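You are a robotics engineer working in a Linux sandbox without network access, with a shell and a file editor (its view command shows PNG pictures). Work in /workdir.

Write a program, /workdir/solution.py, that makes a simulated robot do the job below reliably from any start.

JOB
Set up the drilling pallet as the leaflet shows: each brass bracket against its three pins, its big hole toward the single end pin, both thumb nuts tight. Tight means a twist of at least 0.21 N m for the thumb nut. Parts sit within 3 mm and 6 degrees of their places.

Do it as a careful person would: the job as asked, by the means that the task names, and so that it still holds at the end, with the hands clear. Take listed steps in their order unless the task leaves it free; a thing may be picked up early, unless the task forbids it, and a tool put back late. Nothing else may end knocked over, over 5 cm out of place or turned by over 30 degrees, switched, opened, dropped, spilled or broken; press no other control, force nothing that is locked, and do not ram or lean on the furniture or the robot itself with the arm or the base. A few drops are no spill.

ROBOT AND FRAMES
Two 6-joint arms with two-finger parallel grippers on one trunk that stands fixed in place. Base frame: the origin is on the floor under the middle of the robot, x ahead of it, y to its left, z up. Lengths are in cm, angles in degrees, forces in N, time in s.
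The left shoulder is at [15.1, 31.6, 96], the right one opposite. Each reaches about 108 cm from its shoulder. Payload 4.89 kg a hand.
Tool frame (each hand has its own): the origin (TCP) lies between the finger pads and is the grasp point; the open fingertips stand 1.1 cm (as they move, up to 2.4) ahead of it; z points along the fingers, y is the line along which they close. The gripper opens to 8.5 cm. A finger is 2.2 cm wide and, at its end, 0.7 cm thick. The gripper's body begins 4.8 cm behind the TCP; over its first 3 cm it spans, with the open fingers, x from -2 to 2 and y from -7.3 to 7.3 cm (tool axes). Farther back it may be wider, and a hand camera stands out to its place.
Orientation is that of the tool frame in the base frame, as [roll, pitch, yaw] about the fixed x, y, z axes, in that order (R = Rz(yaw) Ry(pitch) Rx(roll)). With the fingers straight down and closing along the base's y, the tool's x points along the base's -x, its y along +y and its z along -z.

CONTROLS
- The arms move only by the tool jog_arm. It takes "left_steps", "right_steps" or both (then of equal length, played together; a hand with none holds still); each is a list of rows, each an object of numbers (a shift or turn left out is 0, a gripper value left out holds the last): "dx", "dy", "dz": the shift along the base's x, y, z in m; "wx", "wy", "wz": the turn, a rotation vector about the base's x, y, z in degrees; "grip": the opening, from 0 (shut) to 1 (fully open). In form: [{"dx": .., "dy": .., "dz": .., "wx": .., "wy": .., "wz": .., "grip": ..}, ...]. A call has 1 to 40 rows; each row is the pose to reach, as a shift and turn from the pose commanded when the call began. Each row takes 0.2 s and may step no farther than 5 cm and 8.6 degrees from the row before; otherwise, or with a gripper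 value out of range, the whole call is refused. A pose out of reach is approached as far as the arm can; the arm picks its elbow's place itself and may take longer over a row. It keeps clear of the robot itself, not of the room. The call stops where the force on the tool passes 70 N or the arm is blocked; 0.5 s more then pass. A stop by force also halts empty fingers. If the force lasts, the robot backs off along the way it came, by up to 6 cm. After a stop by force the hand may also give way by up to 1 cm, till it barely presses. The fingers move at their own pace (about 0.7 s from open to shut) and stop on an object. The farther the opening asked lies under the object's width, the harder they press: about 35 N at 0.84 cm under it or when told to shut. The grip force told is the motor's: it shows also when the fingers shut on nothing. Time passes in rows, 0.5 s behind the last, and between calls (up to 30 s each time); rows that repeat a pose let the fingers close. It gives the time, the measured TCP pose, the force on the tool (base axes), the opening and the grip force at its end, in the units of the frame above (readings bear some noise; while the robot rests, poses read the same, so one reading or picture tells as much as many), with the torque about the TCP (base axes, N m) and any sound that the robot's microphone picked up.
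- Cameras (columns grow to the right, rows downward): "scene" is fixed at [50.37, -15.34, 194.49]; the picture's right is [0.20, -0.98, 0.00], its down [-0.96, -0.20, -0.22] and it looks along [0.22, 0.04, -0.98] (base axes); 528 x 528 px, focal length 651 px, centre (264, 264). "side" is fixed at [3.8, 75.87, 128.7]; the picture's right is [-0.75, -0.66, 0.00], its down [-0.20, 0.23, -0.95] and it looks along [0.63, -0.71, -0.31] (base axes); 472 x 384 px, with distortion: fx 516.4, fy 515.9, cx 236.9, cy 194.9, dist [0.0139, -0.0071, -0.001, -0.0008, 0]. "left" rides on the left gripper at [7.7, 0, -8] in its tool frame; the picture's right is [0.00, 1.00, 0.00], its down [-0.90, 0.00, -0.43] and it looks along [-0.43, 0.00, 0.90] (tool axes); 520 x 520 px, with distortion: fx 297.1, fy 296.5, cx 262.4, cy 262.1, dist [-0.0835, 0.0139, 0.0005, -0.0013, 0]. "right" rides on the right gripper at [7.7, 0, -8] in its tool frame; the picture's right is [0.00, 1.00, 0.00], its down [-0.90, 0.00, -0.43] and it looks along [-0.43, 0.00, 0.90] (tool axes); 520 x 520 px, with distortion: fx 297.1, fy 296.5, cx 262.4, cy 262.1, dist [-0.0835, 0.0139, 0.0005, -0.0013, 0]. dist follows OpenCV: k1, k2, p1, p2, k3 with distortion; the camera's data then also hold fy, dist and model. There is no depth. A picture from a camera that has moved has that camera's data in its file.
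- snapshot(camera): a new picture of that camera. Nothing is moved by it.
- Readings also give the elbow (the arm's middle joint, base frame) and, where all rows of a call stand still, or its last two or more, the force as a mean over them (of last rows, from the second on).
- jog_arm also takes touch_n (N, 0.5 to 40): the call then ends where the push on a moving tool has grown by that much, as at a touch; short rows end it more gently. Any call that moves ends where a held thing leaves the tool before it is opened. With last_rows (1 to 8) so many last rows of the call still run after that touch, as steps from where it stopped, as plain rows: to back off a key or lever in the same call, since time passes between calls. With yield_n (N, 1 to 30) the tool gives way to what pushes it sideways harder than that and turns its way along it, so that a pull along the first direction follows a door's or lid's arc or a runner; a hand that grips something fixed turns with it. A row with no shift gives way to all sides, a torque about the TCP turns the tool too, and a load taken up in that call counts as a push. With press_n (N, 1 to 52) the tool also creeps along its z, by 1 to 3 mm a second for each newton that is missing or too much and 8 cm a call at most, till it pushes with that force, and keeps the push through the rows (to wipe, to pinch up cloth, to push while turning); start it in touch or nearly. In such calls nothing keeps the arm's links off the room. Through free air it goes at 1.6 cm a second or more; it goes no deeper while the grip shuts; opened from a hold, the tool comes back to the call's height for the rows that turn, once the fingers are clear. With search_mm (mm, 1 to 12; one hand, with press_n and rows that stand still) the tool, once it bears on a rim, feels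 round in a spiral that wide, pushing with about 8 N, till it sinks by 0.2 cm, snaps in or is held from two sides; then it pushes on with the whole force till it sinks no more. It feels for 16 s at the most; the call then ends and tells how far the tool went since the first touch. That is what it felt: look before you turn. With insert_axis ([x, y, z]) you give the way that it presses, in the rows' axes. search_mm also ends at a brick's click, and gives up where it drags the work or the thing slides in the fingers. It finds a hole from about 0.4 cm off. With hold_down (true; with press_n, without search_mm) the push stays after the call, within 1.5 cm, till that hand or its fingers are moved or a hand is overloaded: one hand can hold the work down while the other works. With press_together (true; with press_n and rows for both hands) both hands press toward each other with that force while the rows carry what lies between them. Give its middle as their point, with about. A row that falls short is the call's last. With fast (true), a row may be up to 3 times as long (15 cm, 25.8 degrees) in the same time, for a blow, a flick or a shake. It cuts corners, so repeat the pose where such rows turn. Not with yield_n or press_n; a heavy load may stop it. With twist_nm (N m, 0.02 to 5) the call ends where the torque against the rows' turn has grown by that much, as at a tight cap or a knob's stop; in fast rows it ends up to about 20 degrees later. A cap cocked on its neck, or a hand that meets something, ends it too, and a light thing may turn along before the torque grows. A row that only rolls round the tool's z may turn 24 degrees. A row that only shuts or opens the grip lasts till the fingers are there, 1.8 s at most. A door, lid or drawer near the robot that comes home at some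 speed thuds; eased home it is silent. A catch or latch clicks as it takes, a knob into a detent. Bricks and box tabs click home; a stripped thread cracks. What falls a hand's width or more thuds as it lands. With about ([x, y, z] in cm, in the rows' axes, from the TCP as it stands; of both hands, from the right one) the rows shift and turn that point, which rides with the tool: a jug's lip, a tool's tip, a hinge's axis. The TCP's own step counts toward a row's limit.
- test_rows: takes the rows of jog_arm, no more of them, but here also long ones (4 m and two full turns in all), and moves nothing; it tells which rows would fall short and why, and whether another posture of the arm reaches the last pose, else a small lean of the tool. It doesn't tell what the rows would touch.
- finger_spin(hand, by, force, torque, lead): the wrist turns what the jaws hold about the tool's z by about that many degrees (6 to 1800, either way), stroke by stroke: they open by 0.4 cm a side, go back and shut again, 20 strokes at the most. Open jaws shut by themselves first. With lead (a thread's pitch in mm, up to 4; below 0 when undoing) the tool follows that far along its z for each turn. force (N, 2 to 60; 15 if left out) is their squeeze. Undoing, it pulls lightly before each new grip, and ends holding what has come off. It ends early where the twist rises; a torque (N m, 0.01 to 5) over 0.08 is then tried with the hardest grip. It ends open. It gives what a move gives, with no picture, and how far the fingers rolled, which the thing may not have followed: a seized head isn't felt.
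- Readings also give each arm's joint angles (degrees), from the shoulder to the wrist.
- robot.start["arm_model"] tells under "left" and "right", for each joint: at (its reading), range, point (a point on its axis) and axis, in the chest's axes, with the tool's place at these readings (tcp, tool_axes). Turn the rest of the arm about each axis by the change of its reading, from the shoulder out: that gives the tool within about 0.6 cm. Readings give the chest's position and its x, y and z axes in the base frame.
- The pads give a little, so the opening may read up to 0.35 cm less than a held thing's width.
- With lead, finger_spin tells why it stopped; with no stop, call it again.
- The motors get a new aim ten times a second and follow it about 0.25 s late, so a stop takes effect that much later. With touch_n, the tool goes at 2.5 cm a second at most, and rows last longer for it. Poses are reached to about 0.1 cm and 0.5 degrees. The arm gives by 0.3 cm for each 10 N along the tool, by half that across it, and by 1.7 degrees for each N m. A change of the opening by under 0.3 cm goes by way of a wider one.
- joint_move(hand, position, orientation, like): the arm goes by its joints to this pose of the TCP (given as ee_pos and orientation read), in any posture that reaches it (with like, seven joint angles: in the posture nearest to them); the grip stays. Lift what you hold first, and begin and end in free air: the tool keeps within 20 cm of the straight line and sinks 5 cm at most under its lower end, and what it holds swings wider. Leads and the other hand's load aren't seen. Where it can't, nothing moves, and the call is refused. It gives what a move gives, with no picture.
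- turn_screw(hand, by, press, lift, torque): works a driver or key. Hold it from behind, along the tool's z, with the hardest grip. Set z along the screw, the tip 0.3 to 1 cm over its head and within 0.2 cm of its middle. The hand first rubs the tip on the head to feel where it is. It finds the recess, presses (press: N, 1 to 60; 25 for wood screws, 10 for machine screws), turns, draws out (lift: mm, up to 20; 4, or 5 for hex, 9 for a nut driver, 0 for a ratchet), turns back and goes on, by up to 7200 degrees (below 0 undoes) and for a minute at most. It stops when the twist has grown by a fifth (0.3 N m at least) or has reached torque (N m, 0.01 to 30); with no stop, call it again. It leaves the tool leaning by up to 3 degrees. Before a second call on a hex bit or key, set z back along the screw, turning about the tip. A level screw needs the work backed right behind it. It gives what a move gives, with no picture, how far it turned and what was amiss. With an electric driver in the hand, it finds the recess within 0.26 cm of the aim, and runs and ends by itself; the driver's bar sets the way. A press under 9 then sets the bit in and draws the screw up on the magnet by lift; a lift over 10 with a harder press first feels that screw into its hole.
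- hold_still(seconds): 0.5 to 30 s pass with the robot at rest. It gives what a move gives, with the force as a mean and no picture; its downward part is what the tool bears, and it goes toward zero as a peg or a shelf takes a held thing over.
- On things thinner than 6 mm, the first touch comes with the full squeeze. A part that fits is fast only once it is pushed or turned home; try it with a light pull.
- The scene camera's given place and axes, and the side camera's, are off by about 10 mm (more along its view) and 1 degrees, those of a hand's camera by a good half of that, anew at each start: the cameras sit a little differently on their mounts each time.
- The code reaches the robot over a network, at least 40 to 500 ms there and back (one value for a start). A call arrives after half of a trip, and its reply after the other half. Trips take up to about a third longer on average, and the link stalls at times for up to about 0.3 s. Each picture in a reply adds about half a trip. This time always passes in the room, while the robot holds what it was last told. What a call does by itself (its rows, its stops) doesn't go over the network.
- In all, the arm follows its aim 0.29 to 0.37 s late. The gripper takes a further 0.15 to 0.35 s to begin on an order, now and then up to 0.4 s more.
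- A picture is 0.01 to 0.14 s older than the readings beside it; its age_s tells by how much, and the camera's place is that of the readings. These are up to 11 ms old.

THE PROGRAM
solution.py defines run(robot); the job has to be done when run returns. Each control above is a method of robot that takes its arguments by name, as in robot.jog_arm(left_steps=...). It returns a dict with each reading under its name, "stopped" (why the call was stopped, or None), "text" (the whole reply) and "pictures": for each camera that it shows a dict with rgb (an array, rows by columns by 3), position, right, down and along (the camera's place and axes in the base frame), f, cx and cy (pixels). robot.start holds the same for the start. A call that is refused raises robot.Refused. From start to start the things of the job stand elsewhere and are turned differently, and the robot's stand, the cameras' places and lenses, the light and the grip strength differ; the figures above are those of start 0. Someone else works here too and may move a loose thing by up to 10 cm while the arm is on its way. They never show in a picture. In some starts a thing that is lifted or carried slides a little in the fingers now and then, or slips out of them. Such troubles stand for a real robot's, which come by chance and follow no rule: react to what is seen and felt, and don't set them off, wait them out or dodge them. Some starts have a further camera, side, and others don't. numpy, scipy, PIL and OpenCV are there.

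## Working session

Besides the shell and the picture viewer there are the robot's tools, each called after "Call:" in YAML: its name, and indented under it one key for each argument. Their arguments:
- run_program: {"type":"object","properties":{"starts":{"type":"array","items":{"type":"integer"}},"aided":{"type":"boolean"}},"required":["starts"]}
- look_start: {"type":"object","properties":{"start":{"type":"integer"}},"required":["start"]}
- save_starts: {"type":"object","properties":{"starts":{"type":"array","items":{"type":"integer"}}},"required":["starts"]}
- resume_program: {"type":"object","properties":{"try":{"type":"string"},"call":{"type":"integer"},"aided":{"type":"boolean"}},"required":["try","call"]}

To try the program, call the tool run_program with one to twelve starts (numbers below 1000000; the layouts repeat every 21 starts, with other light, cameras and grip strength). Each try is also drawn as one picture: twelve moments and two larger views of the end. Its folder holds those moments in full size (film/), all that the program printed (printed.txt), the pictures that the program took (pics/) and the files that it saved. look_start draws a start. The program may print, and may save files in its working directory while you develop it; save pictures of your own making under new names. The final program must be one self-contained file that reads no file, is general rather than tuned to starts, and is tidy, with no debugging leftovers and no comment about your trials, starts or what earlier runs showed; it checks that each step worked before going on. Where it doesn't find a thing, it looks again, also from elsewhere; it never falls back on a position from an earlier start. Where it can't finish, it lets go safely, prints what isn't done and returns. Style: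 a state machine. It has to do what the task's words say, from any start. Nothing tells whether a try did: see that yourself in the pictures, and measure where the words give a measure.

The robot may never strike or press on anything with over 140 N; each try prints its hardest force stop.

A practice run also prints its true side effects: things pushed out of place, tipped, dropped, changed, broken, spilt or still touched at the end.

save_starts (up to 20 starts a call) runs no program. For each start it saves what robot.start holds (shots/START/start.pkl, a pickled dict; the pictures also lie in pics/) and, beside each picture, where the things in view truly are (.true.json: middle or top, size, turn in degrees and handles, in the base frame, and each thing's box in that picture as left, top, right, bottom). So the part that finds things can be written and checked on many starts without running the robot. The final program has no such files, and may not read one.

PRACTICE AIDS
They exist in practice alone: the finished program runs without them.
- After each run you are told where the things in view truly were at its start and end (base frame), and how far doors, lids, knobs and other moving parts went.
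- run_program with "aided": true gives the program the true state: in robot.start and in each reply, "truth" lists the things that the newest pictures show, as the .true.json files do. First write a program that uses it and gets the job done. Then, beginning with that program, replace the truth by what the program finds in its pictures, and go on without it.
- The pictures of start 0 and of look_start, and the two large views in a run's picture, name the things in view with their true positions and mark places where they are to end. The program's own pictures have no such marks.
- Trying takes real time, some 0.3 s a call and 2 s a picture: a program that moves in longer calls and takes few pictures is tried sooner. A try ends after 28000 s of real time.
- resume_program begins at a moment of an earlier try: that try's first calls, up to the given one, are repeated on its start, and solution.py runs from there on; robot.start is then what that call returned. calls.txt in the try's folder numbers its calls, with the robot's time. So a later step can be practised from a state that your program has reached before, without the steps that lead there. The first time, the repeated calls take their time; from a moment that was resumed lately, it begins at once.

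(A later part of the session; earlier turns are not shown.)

Call:
run_program:
  starts: [7,4,17,20]
  aided: true

```text
start 7: the program ran to its end; ended at 1095 s after 304 calls; force stops 0; side effects: none; picture: runs/014_start7/film.png
truly, at the start (base frame, cm): locating pin middle [76.8, 16.5, 76.3], turned -93.0 degrees; locating pin middle [80.6, 16.3, 76.3], turned -93.0 degrees; locating pin middle [84.4, 16.1, 76.3], turned -93.0 degrees; heel post middle [71.5, -1.4, 77.1], turned -13.0 degrees; rest block middle [77.0, 0.9, 74.6], turned -172.0 degrees; brass bracket middle [73.2, -10.3, 75.8], turned 122.0 degrees; strap clamp middle [106.8, -15.6, 74.6], turned -63.0 degrees; thick washer middle [92.9, 15.7, 76.8], turned -93.0 degrees; locating pin middle [76.6, 12.5, 76.3], turned -93.0 degrees; locating pin middle [80.4, 12.3, 76.3], turned -93.0 degrees; locating pin middle [84.2, 12.1, 76.3], turned -93.0 degrees; heel post middle [82.0, -3.9, 77.1], turned 111.0 degrees; rest block middle [104.9, -7.9, 74.6], turned -84.0 degrees; brass bracket middle [72.3, -27.5, 75.8], turned 22.0 degrees; strap clamp middle [73.3, -37.8, 74.6], turned -172.0 degrees; thick washer middle [92.7, 11.7, 76.8], turned -93.0 degrees
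truly, at the end (base frame, cm): locating pin middle [87.3, 0.4, 76.7], turned -168.0 degrees; locating pin middle [91.7, 0.4, 76.7], turned -128.0 degrees; locating pin middle [93.5, -1.5, 76.7], turned -150.0 degrees; heel post middle [89.5, -7.7, 78.0], turned 44.0 degrees; rest block middle [89.5, -1.5, 76.8], turned -90.0 degrees; brass bracket middle [89.6, -1.4, 79.2], turned -90.0 degrees; strap clamp middle [89.5, -4.7, 81.0], turned -90.0 degrees; thick washer middle [89.5, -4.7, 81.8], turned -120.0 degrees; locating pin middle [85.5, -21.5, 76.7], turned -135.0 degrees; locating pin middle [87.3, -23.4, 76.7], turned -45.0 degrees; locating pin middle [91.7, -23.4, 76.7], turned -13.0 degrees; heel post middle [89.5, -15.3, 78.0], turned -174.0 degrees; rest block middle [89.5, -21.5, 76.8], turned -90.0 degrees; brass bracket middle [89.4, -21.6, 79.2], turned 90.0 degrees; strap clamp middle [89.5, -18.3, 81.0], turned 90.0 degrees; thick washer middle [89.5, -18.3, 81.8], turned -112.0 degrees
Done: the pallet is set up and both thumb nuts are tight.
calls 304 time 1095.0 cpu 86 MB 732

start 4: the program ran to its end; ended at 1150 s after 335 calls; force stops 0; side effects: none; picture: runs/014_start4/film.png
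truly, at the start (base frame, cm): locating pin middle [78.7, 7.3, 76.3], turned -65.0 degrees; locating pin middle [82.2, 8.9, 76.3], turned -65.0 degrees; locating pin middle [85.7, 10.5, 76.3], turned -65.0 degrees; heel post middle [65.0, 2.0, 77.1], turned 101.0 degrees; rest block middle [97.9, -18.3, 74.6], turned 131.0 degrees; brass bracket middle [66.5, -14.5, 75.8], turned -105.0 degrees; strap clamp middle [100.5, -39.7, 74.6], turned 90.0 degrees; thick washer middle [93.4, 14.1, 76.8], turned -65.0 degrees; locating pin middle [80.4, 3.7, 76.3], turned -65.0 degrees; locating pin middle [83.9, 5.3, 76.3], turned -65.0 degrees; locating pin middle [87.3, 6.9, 76.3], turned -65.0 degrees; heel post middle [67.7, -6.2, 77.1], turned 171.0 degrees; rest block middle [73.5, -5.0, 74.6], turned -154.0 degrees; brass bracket middle [67.0, -20.1, 75.8], turned -92.0 degrees; strap clamp middle [80.8, -43.7, 74.6], turned -110.0 degrees; thick washer middle [95.0, 10.4, 76.8], turned -65.0 degrees
truly, at the end (base frame, cm): locating pin middle [88.5, -6.5, 76.7], turned -90.0 degrees; locating pin middle [82.3, -4.7, 76.7], turned -135.0 degrees; locating pin middle [86.7, -4.7, 76.7], turned -135.0 degrees; heel post middle [84.5, -12.7, 78.0], turned 148.0 degrees; rest block middle [84.5, -26.5, 76.8], turned 90.0 degrees; brass bracket middle [84.6, -6.4, 79.2], turned -90.0 degrees; strap clamp middle [84.4, -9.8, 81.0], turned -90.0 degrees; thick washer middle [84.5, -9.8, 81.8], turned -96.0 degrees; locating pin middle [82.3, -28.4, 76.7], turned -15.0 degrees; locating pin middle [86.7, -28.4, 76.7], turned -164.0 degrees; locating pin middle [80.5, -26.5, 76.7], turned -105.0 degrees; heel post middle [84.5, -20.3, 78.0], turned -130.0 degrees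; rest block middle [84.5, -6.6, 76.8], turned 90.0 degrees; brass bracket middle [84.4, -26.6, 79.2], turned 90.0 degrees; strap clamp middle [84.5, -23.2, 81.0], turned 90.0 degrees; thick washer middle [84.4, -23.4, 81.8], turned -112.0 degrees
Trouble: the rest block is not where it was
Done: the pallet is set up and both thumb nuts are tight.
calls 335 time 1150.4 cpu 98 MB 740

start 17: the program ran to its end; ended at 4517 s after 997 calls; force stops 2, the hardest at 94 N; side effects: none; picture: runs/014_start17/film.png
truly, at the start (base frame, cm): locating pin middle [81.5, 21.7, 76.3], turned -115.0 degrees; locating pin middle [85.0, 20.1, 76.3], turned -115.0 degrees; locating pin middle [88.4, 18.4, 76.3], turned -115.0 degrees; heel post middle [103.4, -6.1, 77.1], turned 119.0 degrees; rest block middle [71.6, -33.6, 74.6], turned -8.0 degrees; brass bracket middle [76.2, -18.3, 75.8], turned -49.0 degrees; strap clamp middle [84.8, -36.8, 74.6], turned 104.0 degrees; thick washer middle [96.1, 14.8, 76.8], turned -115.0 degrees; locating pin middle [79.8, 18.1, 76.3], turned -115.0 degrees; locating pin middle [83.2, 16.5, 76.3], turned -115.0 degrees; locating pin middle [86.7, 14.8, 76.3], turned -115.0 degrees; heel post middle [74.8, 5.5, 77.1], turned 75.0 degrees; rest block middle [68.1, -16.6, 74.6], turned -178.0 degrees; brass bracket middle [72.8, -26.9, 75.8], turned -96.0 degrees; strap clamp middle [102.5, -20.6, 74.6], turned 175.0 degrees; thick washer middle [94.3, 11.2, 76.8], turned -115.0 degrees
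truly, at the end (base frame, cm): locating pin middle [87.3, 0.3, 76.7], turned -179.0 degrees; locating pin middle [91.7, 0.3, 76.7], turned -150.0 degrees; locating pin middle [93.4, -1.5, 76.7], turned -165.0 degrees; heel post middle [89.5, -15.3, 78.1], turned 59.0 degrees; rest block middle [89.5, -21.5, 76.8], turned -90.0 degrees; brass bracket middle [89.4, -1.6, 79.2], turned -90.0 degrees; strap clamp middle [89.5, -18.3, 81.0], turned 90.0 degrees; thick washer middle [89.5, -4.7, 81.8], turned -144.0 degrees; locating pin middle [85.6, -21.6, 76.7], turned -166.0 degrees; locating pin middle [87.3, -23.4, 76.7], turned -76.0 degrees; locating pin middle [91.7, -23.3, 76.7], turned -74.0 degrees; heel post middle [89.5, -7.7, 78.1], turned 120.0 degrees; rest block middle [89.5, -1.5, 76.8], turned -90.0 degrees; brass bracket middle [89.7, -21.5, 79.2], turned 90.0 degrees; strap clamp middle [89.5, -4.8, 81.0], turned -90.0 degrees; thick washer middle [89.5, -18.4, 81.8], turned -156.0 degrees
Trouble: the thumb nut has come off
Trouble: the thumb nut does not run down
Trouble: no thumb nut can be found
Trouble: the right arm was stopped in row 6 (right hand): the held thing left the tool
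Trouble: the right arm was stopped in row 5 (right hand): the force on the tool passed its limit at 94 N (the readings are from after the stop)
Trouble: the thumb nut slipped
Trouble: the right arm was stopped in row 5 (right hand): the force on the tool passed its limit at 72 N (the readings are from after the stop)
Trouble: the thumb nut slipped
Trouble: the right arm was stopped in row 6 (right hand): the held thing left the tool
Not done: bracket, thumb nut, thumb nut
calls 997 time 4516.6 cpu 3543 MB 712

start 20: the program ran to its end; ended at 1078 s after 277 calls; force stops 0; side effects: none; picture: runs/014_start20/film.png
truly, at the start (base frame, cm): locating pin middle [84.9, 15.3, 76.3], turned -97.0 degrees; locating pin middle [88.7, 14.9, 76.3], turned -97.0 degrees; locating pin middle [92.5, 14.4, 76.3], turned -97.0 degrees; heel post middle [68.4, -6.5, 77.1], turned 42.0 degrees; rest block middle [71.2, -21.3, 74.6], turned -95.0 degrees; brass bracket middle [75.8, -16.0, 75.8], turned -104.0 degrees; strap clamp middle [85.2, -38.4, 74.6], turned -62.0 degrees; thick washer middle [100.9, 13.4, 76.8], turned -97.0 degrees; locating pin middle [77.7, 14.5, 75.9], turned -58.0 degrees; locating pin middle [88.2, 10.9, 76.3], turned -97.0 degrees; locating pin middle [92.0, 10.4, 76.3], turned -97.0 degrees; heel post middle [93.5, 24.0, 77.1], turned -152.0 degrees; rest block middle [75.8, -34.2, 74.6], turned 60.0 degrees; brass bracket middle [76.4, -10.2, 75.8], turned -102.0 degrees; strap clamp middle [75.6, -43.2, 74.6], turned -158.0 degrees; thick washer middle [100.5, 9.4, 76.8], turned -97.0 degrees
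truly, at the end (base frame, cm): locating pin middle [87.3, 0.3, 76.7], turned -166.0 degrees; locating pin middle [91.7, 0.3, 76.7], turned -135.0 degrees; locating pin middle [93.4, -1.5, 76.7], turned -150.0 degrees; heel post middle [89.5, -15.3, 78.0], turned 117.0 degrees; rest block middle [89.5, -1.5, 76.8], turned -90.0 degrees; brass bracket middle [89.4, -21.6, 79.2], turned 90.0 degrees; strap clamp middle [89.5, -4.9, 81.0], turned -90.0 degrees; thick washer middle [89.5, -4.8, 81.8], turned -84.0 degrees; locating pin middle [91.7, -23.4, 76.7], turned -162.0 degrees; locating pin middle [85.5, -21.5, 76.7], turned -149.0 degrees; locating pin middle [87.3, -23.4, 76.7], turned -90.0 degrees; heel post middle [89.5, -7.7, 78.0], turned -137.0 degrees; rest block middle [89.5, -21.5, 76.8], turned 90.0 degrees; brass bracket middle [89.4, -1.5, 79.2], turned -90.0 degrees; strap clamp middle [89.6, -18.2, 81.0], turned 90.0 degrees; thick washer middle [89.5, -18.4, 81.8], turned -119.0 degrees
Done: the pallet is set up and both thumb nuts are tight.
calls 277 time 1077.8 cpu 82 MB 677
```

```bash
cd /workdir; cp -r src /tmp/src_014; dev/lg 14 17 | awk '$1>=205' | head -70 | cut -c1-190
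```

```text
210 509s over [ 0.06 -0.02  2.52]
211 512s in [-0.01 -0.02  0.01]
214 516s left <(89.50,-18.32,80.44 y-90.4 t0.0) e0.81 h0.58 c0.88 v0.96 S0.81> 0.09
214 516s CARRY strap clamp right 3.27 True 2.20 (102.53,-20.64,74.04 y-4.7 t0.0) (89.51,-4.84,80.44 y90.0 t0.0) lean 160.0 160.0
216 525s aim <(102.57,-20.65,74.04 y-4.6 t0.0) e0.89 h0.97 c0.91 v1.00 S0.89> 0.05
225 546s over [-0.03  0.02  2.56]
226 549s in [-0.01  0.01  0.11]
229 552s left <(89.56,-4.82,80.44 y90.2 t0.0) e0.80 h0.55 c0.80 v0.95 S0.80> 0.07
229 552s CARRY washer right 3.74 True 2.30 (94.31,11.12,76.64 y-25.7 t0.0) (89.50,-18.34,81.64 y-0.0 t0.0) lean 150.0 150.0
231 558s aim <(94.34,11.20,76.64 y34.4 t0.0) e0.67 h0.89 c0.76 v1.00 S0.65> 0.08
236 570s over [-0.05 -0.05  1.32]
237 572s in [-0.08 -0.03  0.38]
240 576s left <(89.54,-18.35,81.64 y-90.0 t0.0) e0.61 h0.60 c0.65 v0.88 S0.54> 0.04
240 576s CARRY washer left 1.35 True 2.30 (96.03,14.72,76.64 y-25.7 t0.0) (89.51,-4.74,81.64 y-30.0 t0.0) lean 165.0 165.0
243 585s aim <(96.13,14.81,76.64 y-10.7 t0.0) e0.74 h0.71 c0.87 v0.93 S0.74> 0.12
250 598s over [0.04 0.01 1.33]
251 600s in [0.05 0.03 0.27]
254 604s left <(89.54,-4.73,81.64 y89.9 t0.0) e0.82 h0.89 c0.68 v0.91 S0.75> 0.04
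254 604s CARRY thumb nut right 0.37 True 2.94 (96.12,-38.43,74.04 y-0.0 t0.0) (89.50,-18.34,82.04 y-0.0 t0.0) lean 180.0 180.0
257 613s aim <(96.07,-38.40,74.04 y0.0 t0.0) e0.76 h0.93 c0.84 v1.00 S0.76> 0.06
265 628s over [-0.01 -0.05  1.08]
266 630s in [-0.06 -0.    0.73]
268 698s spun 0.54
272 768s spun 0.23
276 821s spun 0.15
280 840s gauged False -0.07
280 840s !! TROUBLE the thumb nut has come off
291 866s inspected bracket True <(89.48,-1.61,77.44 y-0.1 t0.0) e0.69 h0.72 c0.71 v0.86 S0.64> 0.15
298 884s inspected bracket True <(89.63,-21.53,77.44 y180.0 t0.0) e0.56 h0.39 c0.57 v0.85 S0.46> 0.19
298 884s    cpu 5.39
298 884s stray [ 89.5  -20.54  76.24] thumb nut <(86.90,-25.61,76.13 y0.5 t93.6) e0.47 h0.00 c0.66 v0.72 S0.42> [ 86.92 -26.51  76.07]
298 884s    cpu 23.28
298 884s stray [89.51 -2.54 76.24] thumb nut <(0.00,0.00,0.00 y0.0 t0.0) e0.00 h0.00 c0.00 v0.00 S0.00> [0.01 0.   0.9 ]
298 884s    cpu 19.17
304 924s stray [87.97 16.38 74.76] thumb nut <(80.85,16.44,76.13 y-22.2 t86.8) e0.22 h0.14 c0.44 v0.97 S0.16> [80.51 15.61 76.18]
304 924s    cpu 15.72
310 950s stray [ 73.5  -11.54  74.04] thumb nut <(64.71,-13.67,75.83 y-90.7 t91.6) e0.24 h0.16 c0.85 v1.00 S0.24> [ 63.81 -13.67  75.8 ]
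310 950s    cpu 13.32
316 971s stray [ 89.5  -27.54  74.04] thumb nut <(0.00,0.00,0.00 y0.0 t0.0) e0.00 h0.00 c0.00 v0.00 S0.00> [0.01 0.   0.9 ]
316 971s    cpu 24.06
322 1004s stray [89.5   4.46 74.04] thumb nut <(88.84,-4.18,78.62 y-23.0 t117.1) e0.11 h0.00 c1.00 v0.74 S0.11> [88.12 -4.54 78.21]
322 1004s    cpu 32.56
328 1047s stray [105.5  -11.54  74.04] thumb nut <(111.88,-15.50,82.08 y89.9 t34.7) e0.43 h0.37 c0.99 v1.00 S0.43> [112.4  -15.5   82.82]
328 1047s    cpu 21.89
334 1078s stray [ 73.5  -27.54  74.04] thumb nut <(64.27,-29.98,74.70 y-91.7 t73.0) e0.24 h0.01 c0.98 v1.00 S0.24> [ 63.41 -29.98  74.97]
334 1078s    cpu 15.12
340 1103s stray [73.5   4.46 74.04] thumb nut <(64.51,2.12,75.16 y-100.0 t75.1) e0.11 h0.00 c0.89 v1.00 S0.11> [63.65  2.25 75.39]
340 1103s    cpu 13.34
346 1126s stray [105.5  -27.54  74.04] thumb nut <(110.83,-29.99,80.21 y89.2 t26.0) e0.31 h0.13 c0.96 v1.00 S0.31> [111.22 -29.91  81.02]
346 1126s    cpu 21.74
352 1156s stray [105.5    4.46  74.04] thumb nut <(112.85,2.09,81.62 y76.3 t27.0) e0.31 h0.22 c0.99 v1.00 S0.31> [113.26   2.09  82.42]
352 1156s    cpu 18.94
358 1185s stray [ 89.5  -43.54  74.04] thumb nut <(81.29,-50.04,74.79 y180.0 t74.0) e0.24 h0.00 c0.98 v1.00 S0.24> [ 81.29 -49.17  75.04]
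358 1185s    cpu 9.07
364 1207s stray [89.5  20.46 74.04] thumb nut <(89.71,9.85,74.93 y145.7 t66.7) e0.14 h0.68 c0.45 v0.71 S0.11> [89.75 10.68 75.28]
364 1207s    cpu 14.68
370 1232s stray [ 73.5  -43.54  74.04] thumb nut <(77.82,-52.57,74.75 y1.5 t56.4) e0.36 h0.00 c1.00 v1.00 S0.36> [ 77.95 -53.31  75.25]
370 1232s    cpu 9.25
376 1253s stray [73.5  20.46 74.04] thumb nut <(65.10,14.84,75.44 y-88.1 t84.4) e0.21 h0.40 c0.75 v1.00 S0.20> [64.2  14.81 75.52]
376 1253s    cpu 13.17
382 1275s stray [105.5  -43.54  74.04] thumb nut <(109.44,-50.17,74.62 y-180.0 t70.8) e0.30 h0.04 c0.98 v1.00 S0.30> [109.43 -49.32  74.92]
382 1275s    cpu 15.31
389 1303s stray [105.5   20.46  74.04] thumb nut <(97.37,15.64,75.77 y-8.9 t50.0) e0.28 h0.09 c0.22 v0.57 S0.16> [97.04 15.04 76.36]
389 1303s    cpu 12.97
389 1303s CARRY thumb nut right 0.19 True 2.94 (94.53,-31.85,74.04 y0.0 t0.0) (89.50,-18.34,82.04 y-0.0 t0.0) lean 180.0 180.0
392 1323s aim <(94.53,-31.87,74.04 y0.0 t0.0) e0.74 h0.93 c0.82 v1.00 S0.74> 0.02
399 1336s over [-0.03  0.01  2.17]
400 1338s in [-0.03  0.02  1.77]
402 1406s spun 1.70
406 1426s spun 0.62
```

View /workdir/runs/014_start17/film.png

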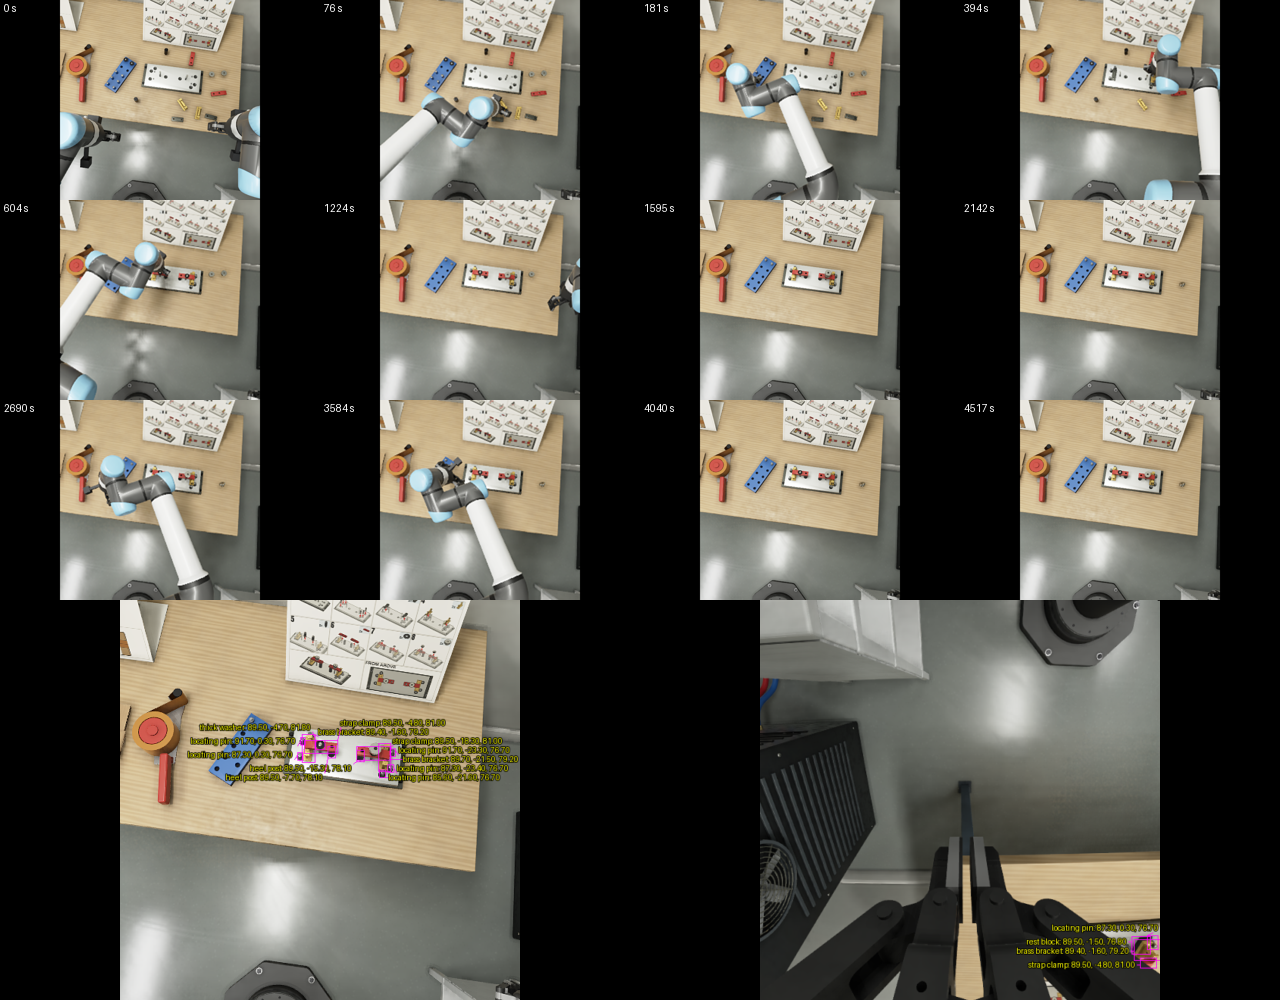

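```bash
cd /workdir && dev/lg 14 17 266 280 230; for s in 7 4 17 20; do echo S$s; dev/lg 14 $s | grep -e pushed -e spun -e gauged -e SEARCH -e WIGG -e calib| cut -d' ' -f2- | tr '\n' ';' | sed 's/  */ /g'; echo; done
```

```text
266 630s   .jog_ r 6 {touch_n: 6} [89.37 -18.33 85.77] F [0.20 0.40 0.10] T [-0.01 0.05 0.02] o 2.89 ST 3 : touch
266 630s in [-0.06 -0.    0.73]
267 631s   .jog_ r 3 {press_n: 5} [89.38 -18.33 85.77] F [-4.30 0.40 4.30] T [-0.04 0.10 0.05] o 2.89  
268 698s   .fing r 0 {hand: right, by: 900, force: 20, torque: 0.36, lead: 1.25} [89.48 -18.33 85.58] F [0.50 0.60 0.10] T [0.04 -0.01 0.00] o 4.44  {fingers rolled: 900.0, strokes: 7}
268 698s spun 0.54
269 699s   .jog_ r 2  [89.48 -18.33 85.58] F [0.00 0.20 0.10] T [0.01 0.02 0.00] o 4.44  
270 701s   .jog_ r 1  [89.48 -18.33 85.58] F [-0.40 0.00 0.40] T [0.01 -0.01 0.02] o 2.91  
271 702s   .jog_ r 3 {press_n: 5} [89.48 -18.33 85.58] F [-0.70 -1.30 6.50] T [-0.04 0.09 0.01] o 2.91  
272 768s   .fing r 0 {hand: right, by: 900, force: 20, torque: 0.36, lead: 1.25} [89.47 -18.32 85.27] F [0.20 0.80 -0.90] T [0.00 -0.01 0.00] o 4.45  {fingers rolled: 900.0, strokes: 7}
272 768s spun 0.23
273 769s   .jog_ r 2  [89.46 -18.33 85.26] F [-0.40 0.20 -0.50] T [-0.02 -0.04 0.00] o 4.45  
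274 770s   .jog_ r 1  [89.46 -18.34 85.27] F [-0.60 -0.70 -0.30] T [-0.03 0.00 0.01] o 2.90  
275 771s   .jog_ r 3 {press_n: 5} [89.46 -18.34 85.27] F [-1.60 -0.50 7.20] T [0.00 0.10 0.01] o 2.90  
276 821s   .fing r 0 {hand: right, by: 900, force: 20, torque: 0.36, lead: 1.25} [89.46 -18.36 85.19] F [0.80 -0.10 -0.70] T [0.00 -0.01 0.04] o 4.37 the twist at the wrist rose to the torque asked for {fingers rolled: 417.0, stro
276 821s spun 0.15
277 834s   .fing r 0 {hand: right, by: 90, force: 20, torque: 0.27, lead: 1.25} [89.46 -18.37 85.17] F [1.00 0.70 -0.50] T [-0.01 0.03 -0.05] o 4.47 the twist at the wrist rose to the torque asked for {fingers rolled: 0.0, strokes
278 836s   .jog_ r 3  [89.47 -18.27 88.13] F [0.60 0.30 0.50] T [0.01 -0.01 0.00] o 4.47  
279 837s   .jog_ r 1  [89.46 -18.26 88.14] F [0.60 -0.50 0.00] T [-0.01 0.00 -0.02] o 0.53  
280 840s   .jog_ r 7 {touch_n: 6} [89.49 -18.45 86.21] F [-1.50 -1.20 5.40] T [0.05 0.01 -0.02] o 0.53  
280 840s gauged False -0.07
280 840s !! TROUBLE the thumb nut has come off
S7
13 27s calibrated right [8 5 7 7 6] 0.09 (89.50,-11.50,76.22 y89.8 t0.0);24 58s calibrated left [8 5 7 7 6] 0.09 (89.50,-11.50,76.24 y89.9 t0.0);81 229s SEARCHED [-0.01 0.01 0. ];93 271s SEARCHED [ 0.01 -0.03 -0.15];403s pushed [-0.25 0.08 0. ];406s pushed [0.11 0.06 0.07];432s pushed [-0.2 0.08 -0.02];434s pushed [-0.01 0.06 -0.01];508s SEARCHED [-0.06 -0.09 0. ];728s spun 0.47;800s spun 0.23;846s spun 0.13;865s gauged True -0.05;956s spun 0.08;1025s spun -0.30;1069s spun -0.13;1087s gauged True 0.16;
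S4
13 31s calibrated right [8 8 8 5 8] 0.09 (84.49,-16.53,76.23 y90.1 t0.0);24 58s calibrated left [8 3 7 8 7] 0.12 (84.50,-16.55,76.19 y90.0 t0.0);61 183s SEARCHED [-0.01 -0.08 0.02];276s SEARCHED [ 0. -0. -0.02];376s SEARCHED [-0.03 -0.03 -0.03];445s pushed [-0.36 0.09 0. ];447s pushed [-0.1 0.07 0.04];474s pushed [-0.26 0.08 0.02];476s pushed [0.09 0.09 0.11];521s SEARCHED [-0.05 -0.05 0. ];558s SEARCHED [-0.03 -0.11 0.04];786s spun 0.51;859s spun 0.12;903s spun 0.08;921s gauged True -0.06;1010s spun 0.32;1082s spun 0.05;1125s spun -0.16;1143s gauged True -0.07;
S17
13 28s calibrated right [8 6 6 8 7] 0.09 (89.50,-11.54,76.24 y90.0 t0.0);24 59s calibrated left [8 5 8 8 7] 0.07 (89.48,-11.52,76.26 y89.9 t0.0);71 218s SEARCHED [-0.01 -0.02 -0.09];338s SEARCHED [-0.05 -0.01 0.04];400s pushed [-0.19 -0.03 -0.03];401s pushed [-0.14 -0.09 -0. ];428s pushed [-0.12 -0.08 0.03];429s pushed [-0.12 -0.12 0.02];698s spun 0.54;768s spun 0.23;821s spun 0.15;840s gauged False -0.07;1406s spun 1.70;1426s spun 0.62;1443s gauged True 1.71;
S20
13 33s calibrated right [8 8 8 7 4] 0.10 (89.49,-11.54,76.23 y89.9 t0.0);24 69s calibrated left [8 5 8 7 6] 0.12 (89.50,-11.55,76.16 y89.9 t0.0);402s pushed [-0.28 0.05 0.02];404s pushed [-0.14 0.06 0.02];432s pushed [-0.21 -0.05 0.01];433s pushed [-0.18 -0.05 0.01];500s SEARCHED [-0.03 0. 0.01];708s spun 0.47;778s spun 0.12;820s spun -0.14;840s gauged True -0.05;928s spun 0.13;996s spun -0.25;1050s spun 0.00;1069s gauged True 0.17;
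```

```bash
cd /workdir && for s in 17 20; do grep -B4 pushed runs/014_start$s/log.txt | grep -e jog -e pushed| cut -c1-250 | sed 's/the force on the tool changed/CH/; s/the commanded.*//'; done; dev/lg 14 17 396 412 200
```

```text
151 399s   .jog_ r 7 {'touch_n': 6} [89.69 -21.37 81.55] F [1.00 0.20 2.10] T [0.04 0.08 0.00] o 0.81  
152 400s   .jog_ r 10 {'touch_n': 3} [89.63 -21.56 81.53] F [0.40 -0.50 1.80] T [-0.01 0.03 0.04] o 0.81 stopped in row 4 (right hand): CH by as much as was asked; 
152 400s pushed [-0.19 -0.03 -0.03]
153 401s   .jog_ r 10 {'touch_n': 3} [89.58 -21.50 81.56] F [-0.90 0.80 0.90] T [-0.01 -0.04 -0.01] o 0.81 stopped in row 2 (right hand): CH by as much as was asked; 
153 401s pushed [-0.14 -0.09 -0.  ]
167 427s   .jog_ r 8 {'touch_n': 6} [89.13 -1.66 81.63] F [-1.50 -0.40 4.40] T [-0.01 0.05 -0.03] o 0.80  
168 428s   .jog_ r 10 {'touch_n': 3} [89.19 -1.59 81.66] F [0.50 1.90 2.80] T [0.04 0.03 -0.01] o 0.80 stopped in row 4 (right hand): CH by as much as was asked; 
168 428s pushed [-0.12 -0.08  0.03]
169 429s   .jog_ r 10 {'touch_n': 3} [89.19 -1.62 81.65] F [1.00 0.10 0.80] T [0.02 0.00 0.01] o 0.80 stopped in row 3 (right hand): CH by as much as was asked; 
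169 429s pushed [-0.12 -0.12  0.02]
136 400s   .jog_ r 8 {'touch_n': 6} [89.69 -21.39 81.45] F [-1.30 -0.30 0.60] T [0.04 -0.03 0.02] o 0.83 stopped in row 8 (right hand): CH by as much as was asked; 
137 402s   .jog_ r 10 {'touch_n': 3} [89.71 -21.64 81.47] F [0.10 1.30 -2.40] T [0.07 -0.02 0.02] o 0.83 stopped in row 7 (right hand): CH by as much as was asked; 
137 402s pushed [-0.28  0.05  0.02]
138 404s   .jog_ r 10 {'touch_n': 3} [89.56 -21.64 81.47] F [0.50 0.80 0.30] T [0.03 0.00 0.01] o 0.83 stopped in row 6 (right hand): CH by as much as was asked; 
138 404s pushed [-0.14  0.06  0.02]
150 430s   .jog_ r 7 {'touch_n': 6} [89.20 -1.71 81.67] F [0.30 0.70 2.60] T [-0.01 0.06 0.01] o 0.80  
151 432s   .jog_ r 10 {'touch_n': 3} [89.17 -1.55 81.67] F [0.80 0.90 1.30] T [0.04 0.01 -0.03] o 0.80 stopped in row 5 (right hand): CH by as much as was asked; 
151 432s pushed [-0.21 -0.05  0.01]
152 433s   .jog_ r 10 {'touch_n': 3} [89.20 -1.55 81.67] F [0.40 -0.90 2.70] T [-0.05 0.03 -0.02] o 0.80 stopped in row 2 (right hand): CH by as much as was asked; 
152 433s pushed [-0.18 -0.05  0.01]
396 1331s   .jog_ r 1  [94.49 -31.93 77.07] F [0.20 -0.10 -0.60] T [-0.02 0.02 -0.01] o 3.00  
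397 1334s   .jog_ r 10  [89.46 -18.30 87.53] F [0.10 0.60 -0.70] T [-0.02 0.01 0.00] o 3.00  
398 1335s   .jog_ r 5 {touch_n: 6} [89.49 -18.30 86.82] F [-0.20 -0.10 1.50] T [-0.01 -0.02 0.01] o 3.00 ST 5 : touch
399 1336s   .jog_ r 2  [89.43 -18.32 87.24] F [-1.00 0.10 -0.90] T [-0.02 0.02 0.02] o 3.00  
399 1336s over [-0.03  0.01  2.17]
400 1338s   .jog_ r 10 {touch_n: 6} [89.43 -18.31 86.84] F [0.00 -0.70 0.30] T [-0.02 0.02 -0.01] o 3.00 ST 5 : touch
400 1338s in [-0.03  0.02  1.77]
401 1339s   .jog_ r 3 {press_n: 5} [89.43 -18.31 86.84] F [0.00 -0.80 4.80] T [0.01 0.02 0.02] o 3.00  
402 1406s   .fing r 0 {hand: right, by: 900, force: 20, torque: 0.36, lead: 1.25} [89.37 -18.23 86.77] F [0.60 0.10 -0.10] T [-0.03 0.00 -0.04] o 4.47  {fingers rolled: 900.0, strokes: 7}
402 1406s spun 1.70
403 1407s   .jog_ r 2  [89.50 -18.34 85.70] F [-0.80 -0.50 0.70] T [0.03 0.01 0.00] o 4.47  
404 1409s   .jog_ r 1  [89.51 -18.35 85.70] F [0.50 1.30 0.30] T [0.03 0.01 -0.01] o 3.00  
405 1410s   .jog_ r 3 {press_n: 5} [89.51 -18.35 85.70] F [-2.00 0.70 7.20] T [-0.04 0.05 -0.02] o 3.00  
406 1426s   .fing r 0 {hand: right, by: 900, force: 20, torque: 0.36, lead: 1.25} [89.51 -18.36 85.69] F [-0.50 -0.30 -0.50] T [0.01 0.02 0.01] o 4.50 the twist at the wrist rose to the torque asked f
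406 1426s spun 0.62
407 1439s   .fing r 0 {hand: right, by: 90, force: 20, torque: 0.27, lead: 1.25} [89.48 -18.33 85.70] F [0.70 0.40 -0.20] T [-0.03 0.04 0.00] o 4.54 the twist at the wrist rose to the torque asked for
408 1440s   .jog_ r 3  [89.58 -18.31 88.69] F [0.10 0.60 -0.20] T [-0.02 -0.02 0.00] o 4.54  
409 1442s   .jog_ r 1  [89.58 -18.30 88.70] F [0.70 0.30 0.00] T [-0.02 -0.01 -0.01] o 0.44  
410 1443s   .jog_ r 8 {touch_n: 6} [89.41 -18.39 87.99] F [-0.30 -0.40 2.50] T [-0.03 0.00 0.00] o 0.40 ST 5 : touch
410 1443s gauged True 1.71
411 1445s   .jog_ r 2  [89.40 -18.40 88.90] F [-0.40 0.20 0.30] T [0.00 -0.02 0.01] o 0.44  
412 1446s   .jog_ r 1  [89.40 -18.40 88.91] F [-0.70 -0.30 -0.50] T [0.02 -0.04 0.02] o 4.45  
```

```bash
cd /workdir && dev/lg 14 17 | awk '$1>=410' | grep -v -e cpu -e "stray.*S0.[0-3]" | cut -c1-170 | head -48; dev/lg 14 4 | grep -B3 -A14 TROUBLE | cut -c1-170
```

```text
410 1443s gauged True 1.71
415 1587s !! TROUBLE the thumb nut does not run down
426 1614s inspected bracket True <(89.46,-1.63,77.44 y-0.0 t0.0) e0.68 h0.78 c0.71 v0.87 S0.63> 0.17
433 1633s inspected bracket True <(89.62,-21.53,77.44 y179.6 t0.0) e0.53 h0.33 c0.57 v0.85 S0.44> 0.20
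451 1752s stray [ 89.5  -27.54  74.04] bracket <(89.59,-21.51,77.36 y-179.5 t0.9) e0.59 h0.40 c0.62 v0.53 S0.51> [ 89.62 -21.5   79.16]
463 1826s stray [105.5  -11.54  74.04] thumb nut <(112.30,-5.19,78.95 y-103.5 t103.6) e0.45 h0.00 c0.95 v1.00 S0.45> [111.44  -5.    78.74]
493 1991s stray [ 89.5  -43.54  74.04] thumb nut <(89.06,-38.45,74.57 y108.5 t54.9) e0.57 h0.80 c0.62 v1.00 S0.49> [ 89.69 -38.06  75.09]
524 2125s !! TROUBLE no thumb nut can be found
534 2157s inspected bracket True <(89.41,-1.67,77.44 y0.2 t0.0) e0.68 h0.54 c0.68 v0.70 S0.62> 0.25
541 2176s inspected bracket True <(89.60,-21.53,77.44 y179.7 t0.0) e0.52 h0.31 c0.56 v0.85 S0.42> 0.18
541 2176s stray [ 89.5  -20.54  76.24] thumb nut <(89.50,-18.38,82.47 y0.3 t3.8) e0.64 h0.67 c0.84 v0.72 S0.64> [ 89.49 -18.32  83.37]
559 2298s stray [ 89.5  -27.54  74.04] bracket <(89.63,-21.46,77.31 y-179.8 t0.7) e0.58 h0.45 c0.61 v0.52 S0.50> [ 89.65 -21.45  79.11]
571 2382s stray [105.5  -11.54  74.04] thumb nut <(111.97,-16.26,81.66 y87.2 t20.1) e0.44 h0.14 c1.00 v1.00 S0.44> [112.28 -16.26  82.5 ]
601 2583s stray [ 89.5  -43.54  74.04] thumb nut <(89.08,-38.39,74.58 y-14.1 t53.4) e0.64 h0.78 c0.59 v1.00 S0.54> [ 89.71 -38.03  75.11]
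632 2775s CARRY thumb nut right 0.38 False 2.94 (89.50,-18.38,82.47 y0.3 t3.8) (72.50,-5.54,74.04 y15.0 t0.0) lean 176.2 180.0
635 2812s aim <(89.52,-18.48,82.47 y-75.9 t3.8) e0.85 h0.96 c0.88 v1.00 S0.85> 0.13
639 2820s !! TROUBLE the right arm was stopped in row 6 (right hand): the held thing left the tool
650 2846s inspected bracket True <(89.47,-1.61,77.44 y-0.1 t0.0) e0.68 h0.67 c0.71 v0.86 S0.64> 0.15
657 2871s inspected bracket False <(89.63,-21.49,77.44 y179.2 t0.0) e0.51 h0.32 c0.47 v0.85 S0.38> 0.25
657 2871s stray [ 89.5  -20.54  76.24] bracket <(89.62,-21.49,77.36 y-0.3 t0.3) e0.63 h0.13 c0.51 v0.30 S0.49> [ 89.63 -21.5   79.16]
657 2871s stray [ 89.5  -20.54  76.24] thumb nut <(89.50,-18.34,82.52 y-0.0 t2.5) e0.74 h0.61 c0.82 v0.64 S0.74> [ 89.52 -18.31  83.42]
657 2871s stray [ 89.5  -20.54  76.24] bracket <(89.62,-21.49,77.36 y179.7 t0.3) e0.67 h0.27 c0.45 v0.27 S0.45> [ 89.63 -21.49  79.16]
675 2990s stray [ 89.5  -27.54  74.04] bracket <(89.61,-21.45,77.31 y-179.8 t0.8) e0.58 h0.61 c0.62 v0.52 S0.50> [ 89.63 -21.44  79.11]
748 3340s CARRY thumb nut right 0.33 False 2.94 (89.50,-18.34,82.52 y-0.0 t2.5) (72.50,-5.54,74.04 y15.0 t0.0) lean 177.5 180.0
751 3368s aim <(89.45,-18.39,82.52 y76.2 t2.5) e0.87 h0.94 c0.93 v1.00 S0.87> 0.10
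756 3378s !! TROUBLE the right arm was stopped in row 5 (right hand): the force on the tool passed its limit at 94 N (the readings are from after the stop)
758 3383s !! TROUBLE the thumb nut slipped
769 3411s inspected bracket True <(89.46,-1.62,77.44 y-0.1 t0.0) e0.65 h0.69 c0.70 v0.86 S0.60> 0.17
776 3430s inspected bracket True <(89.61,-21.51,77.44 y179.8 t0.0) e0.52 h0.34 c0.57 v0.85 S0.43> 0.19
776 3430s stray [ 89.5  -20.54  76.24] thumb nut <(89.51,-18.37,82.52 y0.8 t4.1) e0.60 h0.58 c0.84 v0.72 S0.60> [ 89.5  -18.31  83.42]
794 3550s stray [ 89.5  -27.54  74.04] bracket <(89.62,-21.48,77.36 y-179.9 t1.1) e0.56 h0.48 c0.63 v0.53 S0.49> [ 89.65 -21.47  79.16]
806 3630s stray [105.5  -11.54  74.04] thumb nut <(111.60,-7.59,77.43 y-101.3 t98.6) e0.43 h0.06 c0.96 v1.00 S0.43> [110.73  -7.42  77.3 ]
830 3789s stray [105.5    4.46  74.04] thumb nut <(112.88,1.96,82.59 y73.9 t30.3) e0.43 h0.27 c0.99 v1.00 S0.43> [113.25   1.69  83.37]
836 3831s stray [ 89.5  -43.54  74.04] thumb nut <(89.09,-38.40,74.53 y109.2 t53.8) e0.59 h0.86 c0.60 v1.00 S0.50> [ 89.71 -38.03  75.07]
867 3989s CARRY thumb nut right 0.37 False 2.94 (89.51,-18.37,82.52 y0.8 t4.1) (72.50,-5.54,74.04 y15.0 t0.0) lean 175.9 180.0
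870 4019s aim <(89.56,-18.44,82.52 y-76.6 t4.1) e0.86 h0.94 c0.89 v1.00 S0.86> 0.14
875 4028s !! TROUBLE the right arm was stopped in row 5 (right hand): the force on the tool passed its limit at 72 N (the readings are from after the stop)
877 4034s !! TROUBLE the thumb nut slipped
888 4059s inspected bracket True <(89.46,-1.62,77.44 y-0.1 t0.0) e0.66 h0.68 c0.71 v0.87 S0.61> 0.17
895 4082s inspected bracket False <(89.64,-21.46,77.44 y178.0 t0.0) e0.48 h0.27 c0.47 v0.85 S0.36> 0.34
895 4082s stray [ 89.5  -20.54  76.24] bracket <(89.64,-21.51,77.35 y-0.5 t0.4) e0.67 h0.17 c0.51 v0.30 S0.52> [ 89.64 -21.49  79.15]
895 4082s stray [ 89.5  -20.54  76.24] thumb nut <(89.53,-18.29,82.54 y0.1 t0.5) e0.69 h0.55 c0.79 v0.65 S0.68> [ 89.53 -18.29  83.44]
925 4229s stray [105.5  -11.54  74.04] thumb nut <(112.02,-16.07,81.57 y87.3 t19.6) e0.44 h0.39 c1.00 v1.00 S0.44> [112.33 -16.07  82.42]
955 4368s stray [ 89.5  -43.54  74.04] thumb nut <(89.07,-38.43,74.57 y108.0 t54.7) e0.58 h0.72 c0.61 v1.00 S0.49> [ 89.7  -38.05  75.09]
986 4478s CARRY thumb nut right 0.26 False 2.94 (89.53,-18.29,82.54 y0.1 t0.5) (72.50,-5.54,74.04 y15.0 t0.0) lean 179.5 180.0
989 4501s aim <(89.50,-18.33,82.54 y-15.7 t0.5) e0.85 h0.99 c0.93 v1.00 S0.85> 0.06
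994 4510s !! TROUBLE the right arm was stopped in row 6 (right hand): the held thing left the tool
119 308s left <(86.68,-4.75,74.83 y90.1 t0.0) e0.57 h0.00 c1.00 v0.70 S0.57> 0.04
119 308s CARRY rest block right 4.02 True 2.20 (97.89,-18.30,74.03 y40.8 t0.0) (84.50,-26.53,76.23 y0.1 t0.0) lean 155.0 155.0
122 318s aim <(97.40,-17.90,74.03 y53.0 t0.0) e0.09 h0.01 c0.00 v1.00 S0.04> 1.29
122 318s !! TROUBLE the rest block is not where it was
126 326s spot [ 98.09 -12.69  75.03] 0 None <(0.00,0.00,0.00 y0.0 t0.0) e0.00 h0.00 c0.00 v0.00 S0.00>
128 331s spot [ 98.09 -12.69  75.03] 1 None <(0.00,0.00,0.00 y0.0 t0.0) e0.00 h0.00 c0.00 v0.00 S0.00>
130 334s spot [ 98.09 -12.69  75.03] 2 rest block <(98.33,-12.68,74.03 y52.4 t0.0) e0.74 h0.79 c0.87 v1.00 S0.74>
130 334s CARRY rest block right 4.03 True 2.20 (98.33,-12.68,74.03 y52.4 t0.0) (84.50,-26.53,76.23 y0.1 t0.0) lean 155.0 155.0
132 341s aim <(98.31,-12.67,74.03 y51.6 t0.0) e0.76 h0.65 c0.87 v1.00 S0.76> 0.06
138 357s over [-0.    0.02  1.06]
139 358s in [-0.    0.01  0.65]
140 376s SEARCHED [-0.03 -0.03 -0.03]
143 380s left <(84.39,-26.53,76.23 y-0.0 t0.0) e0.73 h0.51 c1.00 v0.90 S0.73> 0.12
143 380s CARRY rest block right 5.10 True 2.20 (73.48,-5.04,74.03 y116.0 t0.0) (84.48,-6.53,76.23 y0.1 t0.0) lean 150.0 150.0
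145 387s aim <(73.45,-5.08,74.03 y116.1 t0.0) e0.89 h0.78 c0.88 v1.00 S0.89> 0.05
157 411s over [0.02 0.05 1.08]
158 413s in [ 0.04 -0.02  0.08]
161 416s left <(84.56,-6.50,76.23 y-179.8 t0.0) e0.67 h0.65 c0.98 v1.00 S0.67> 0.10
```

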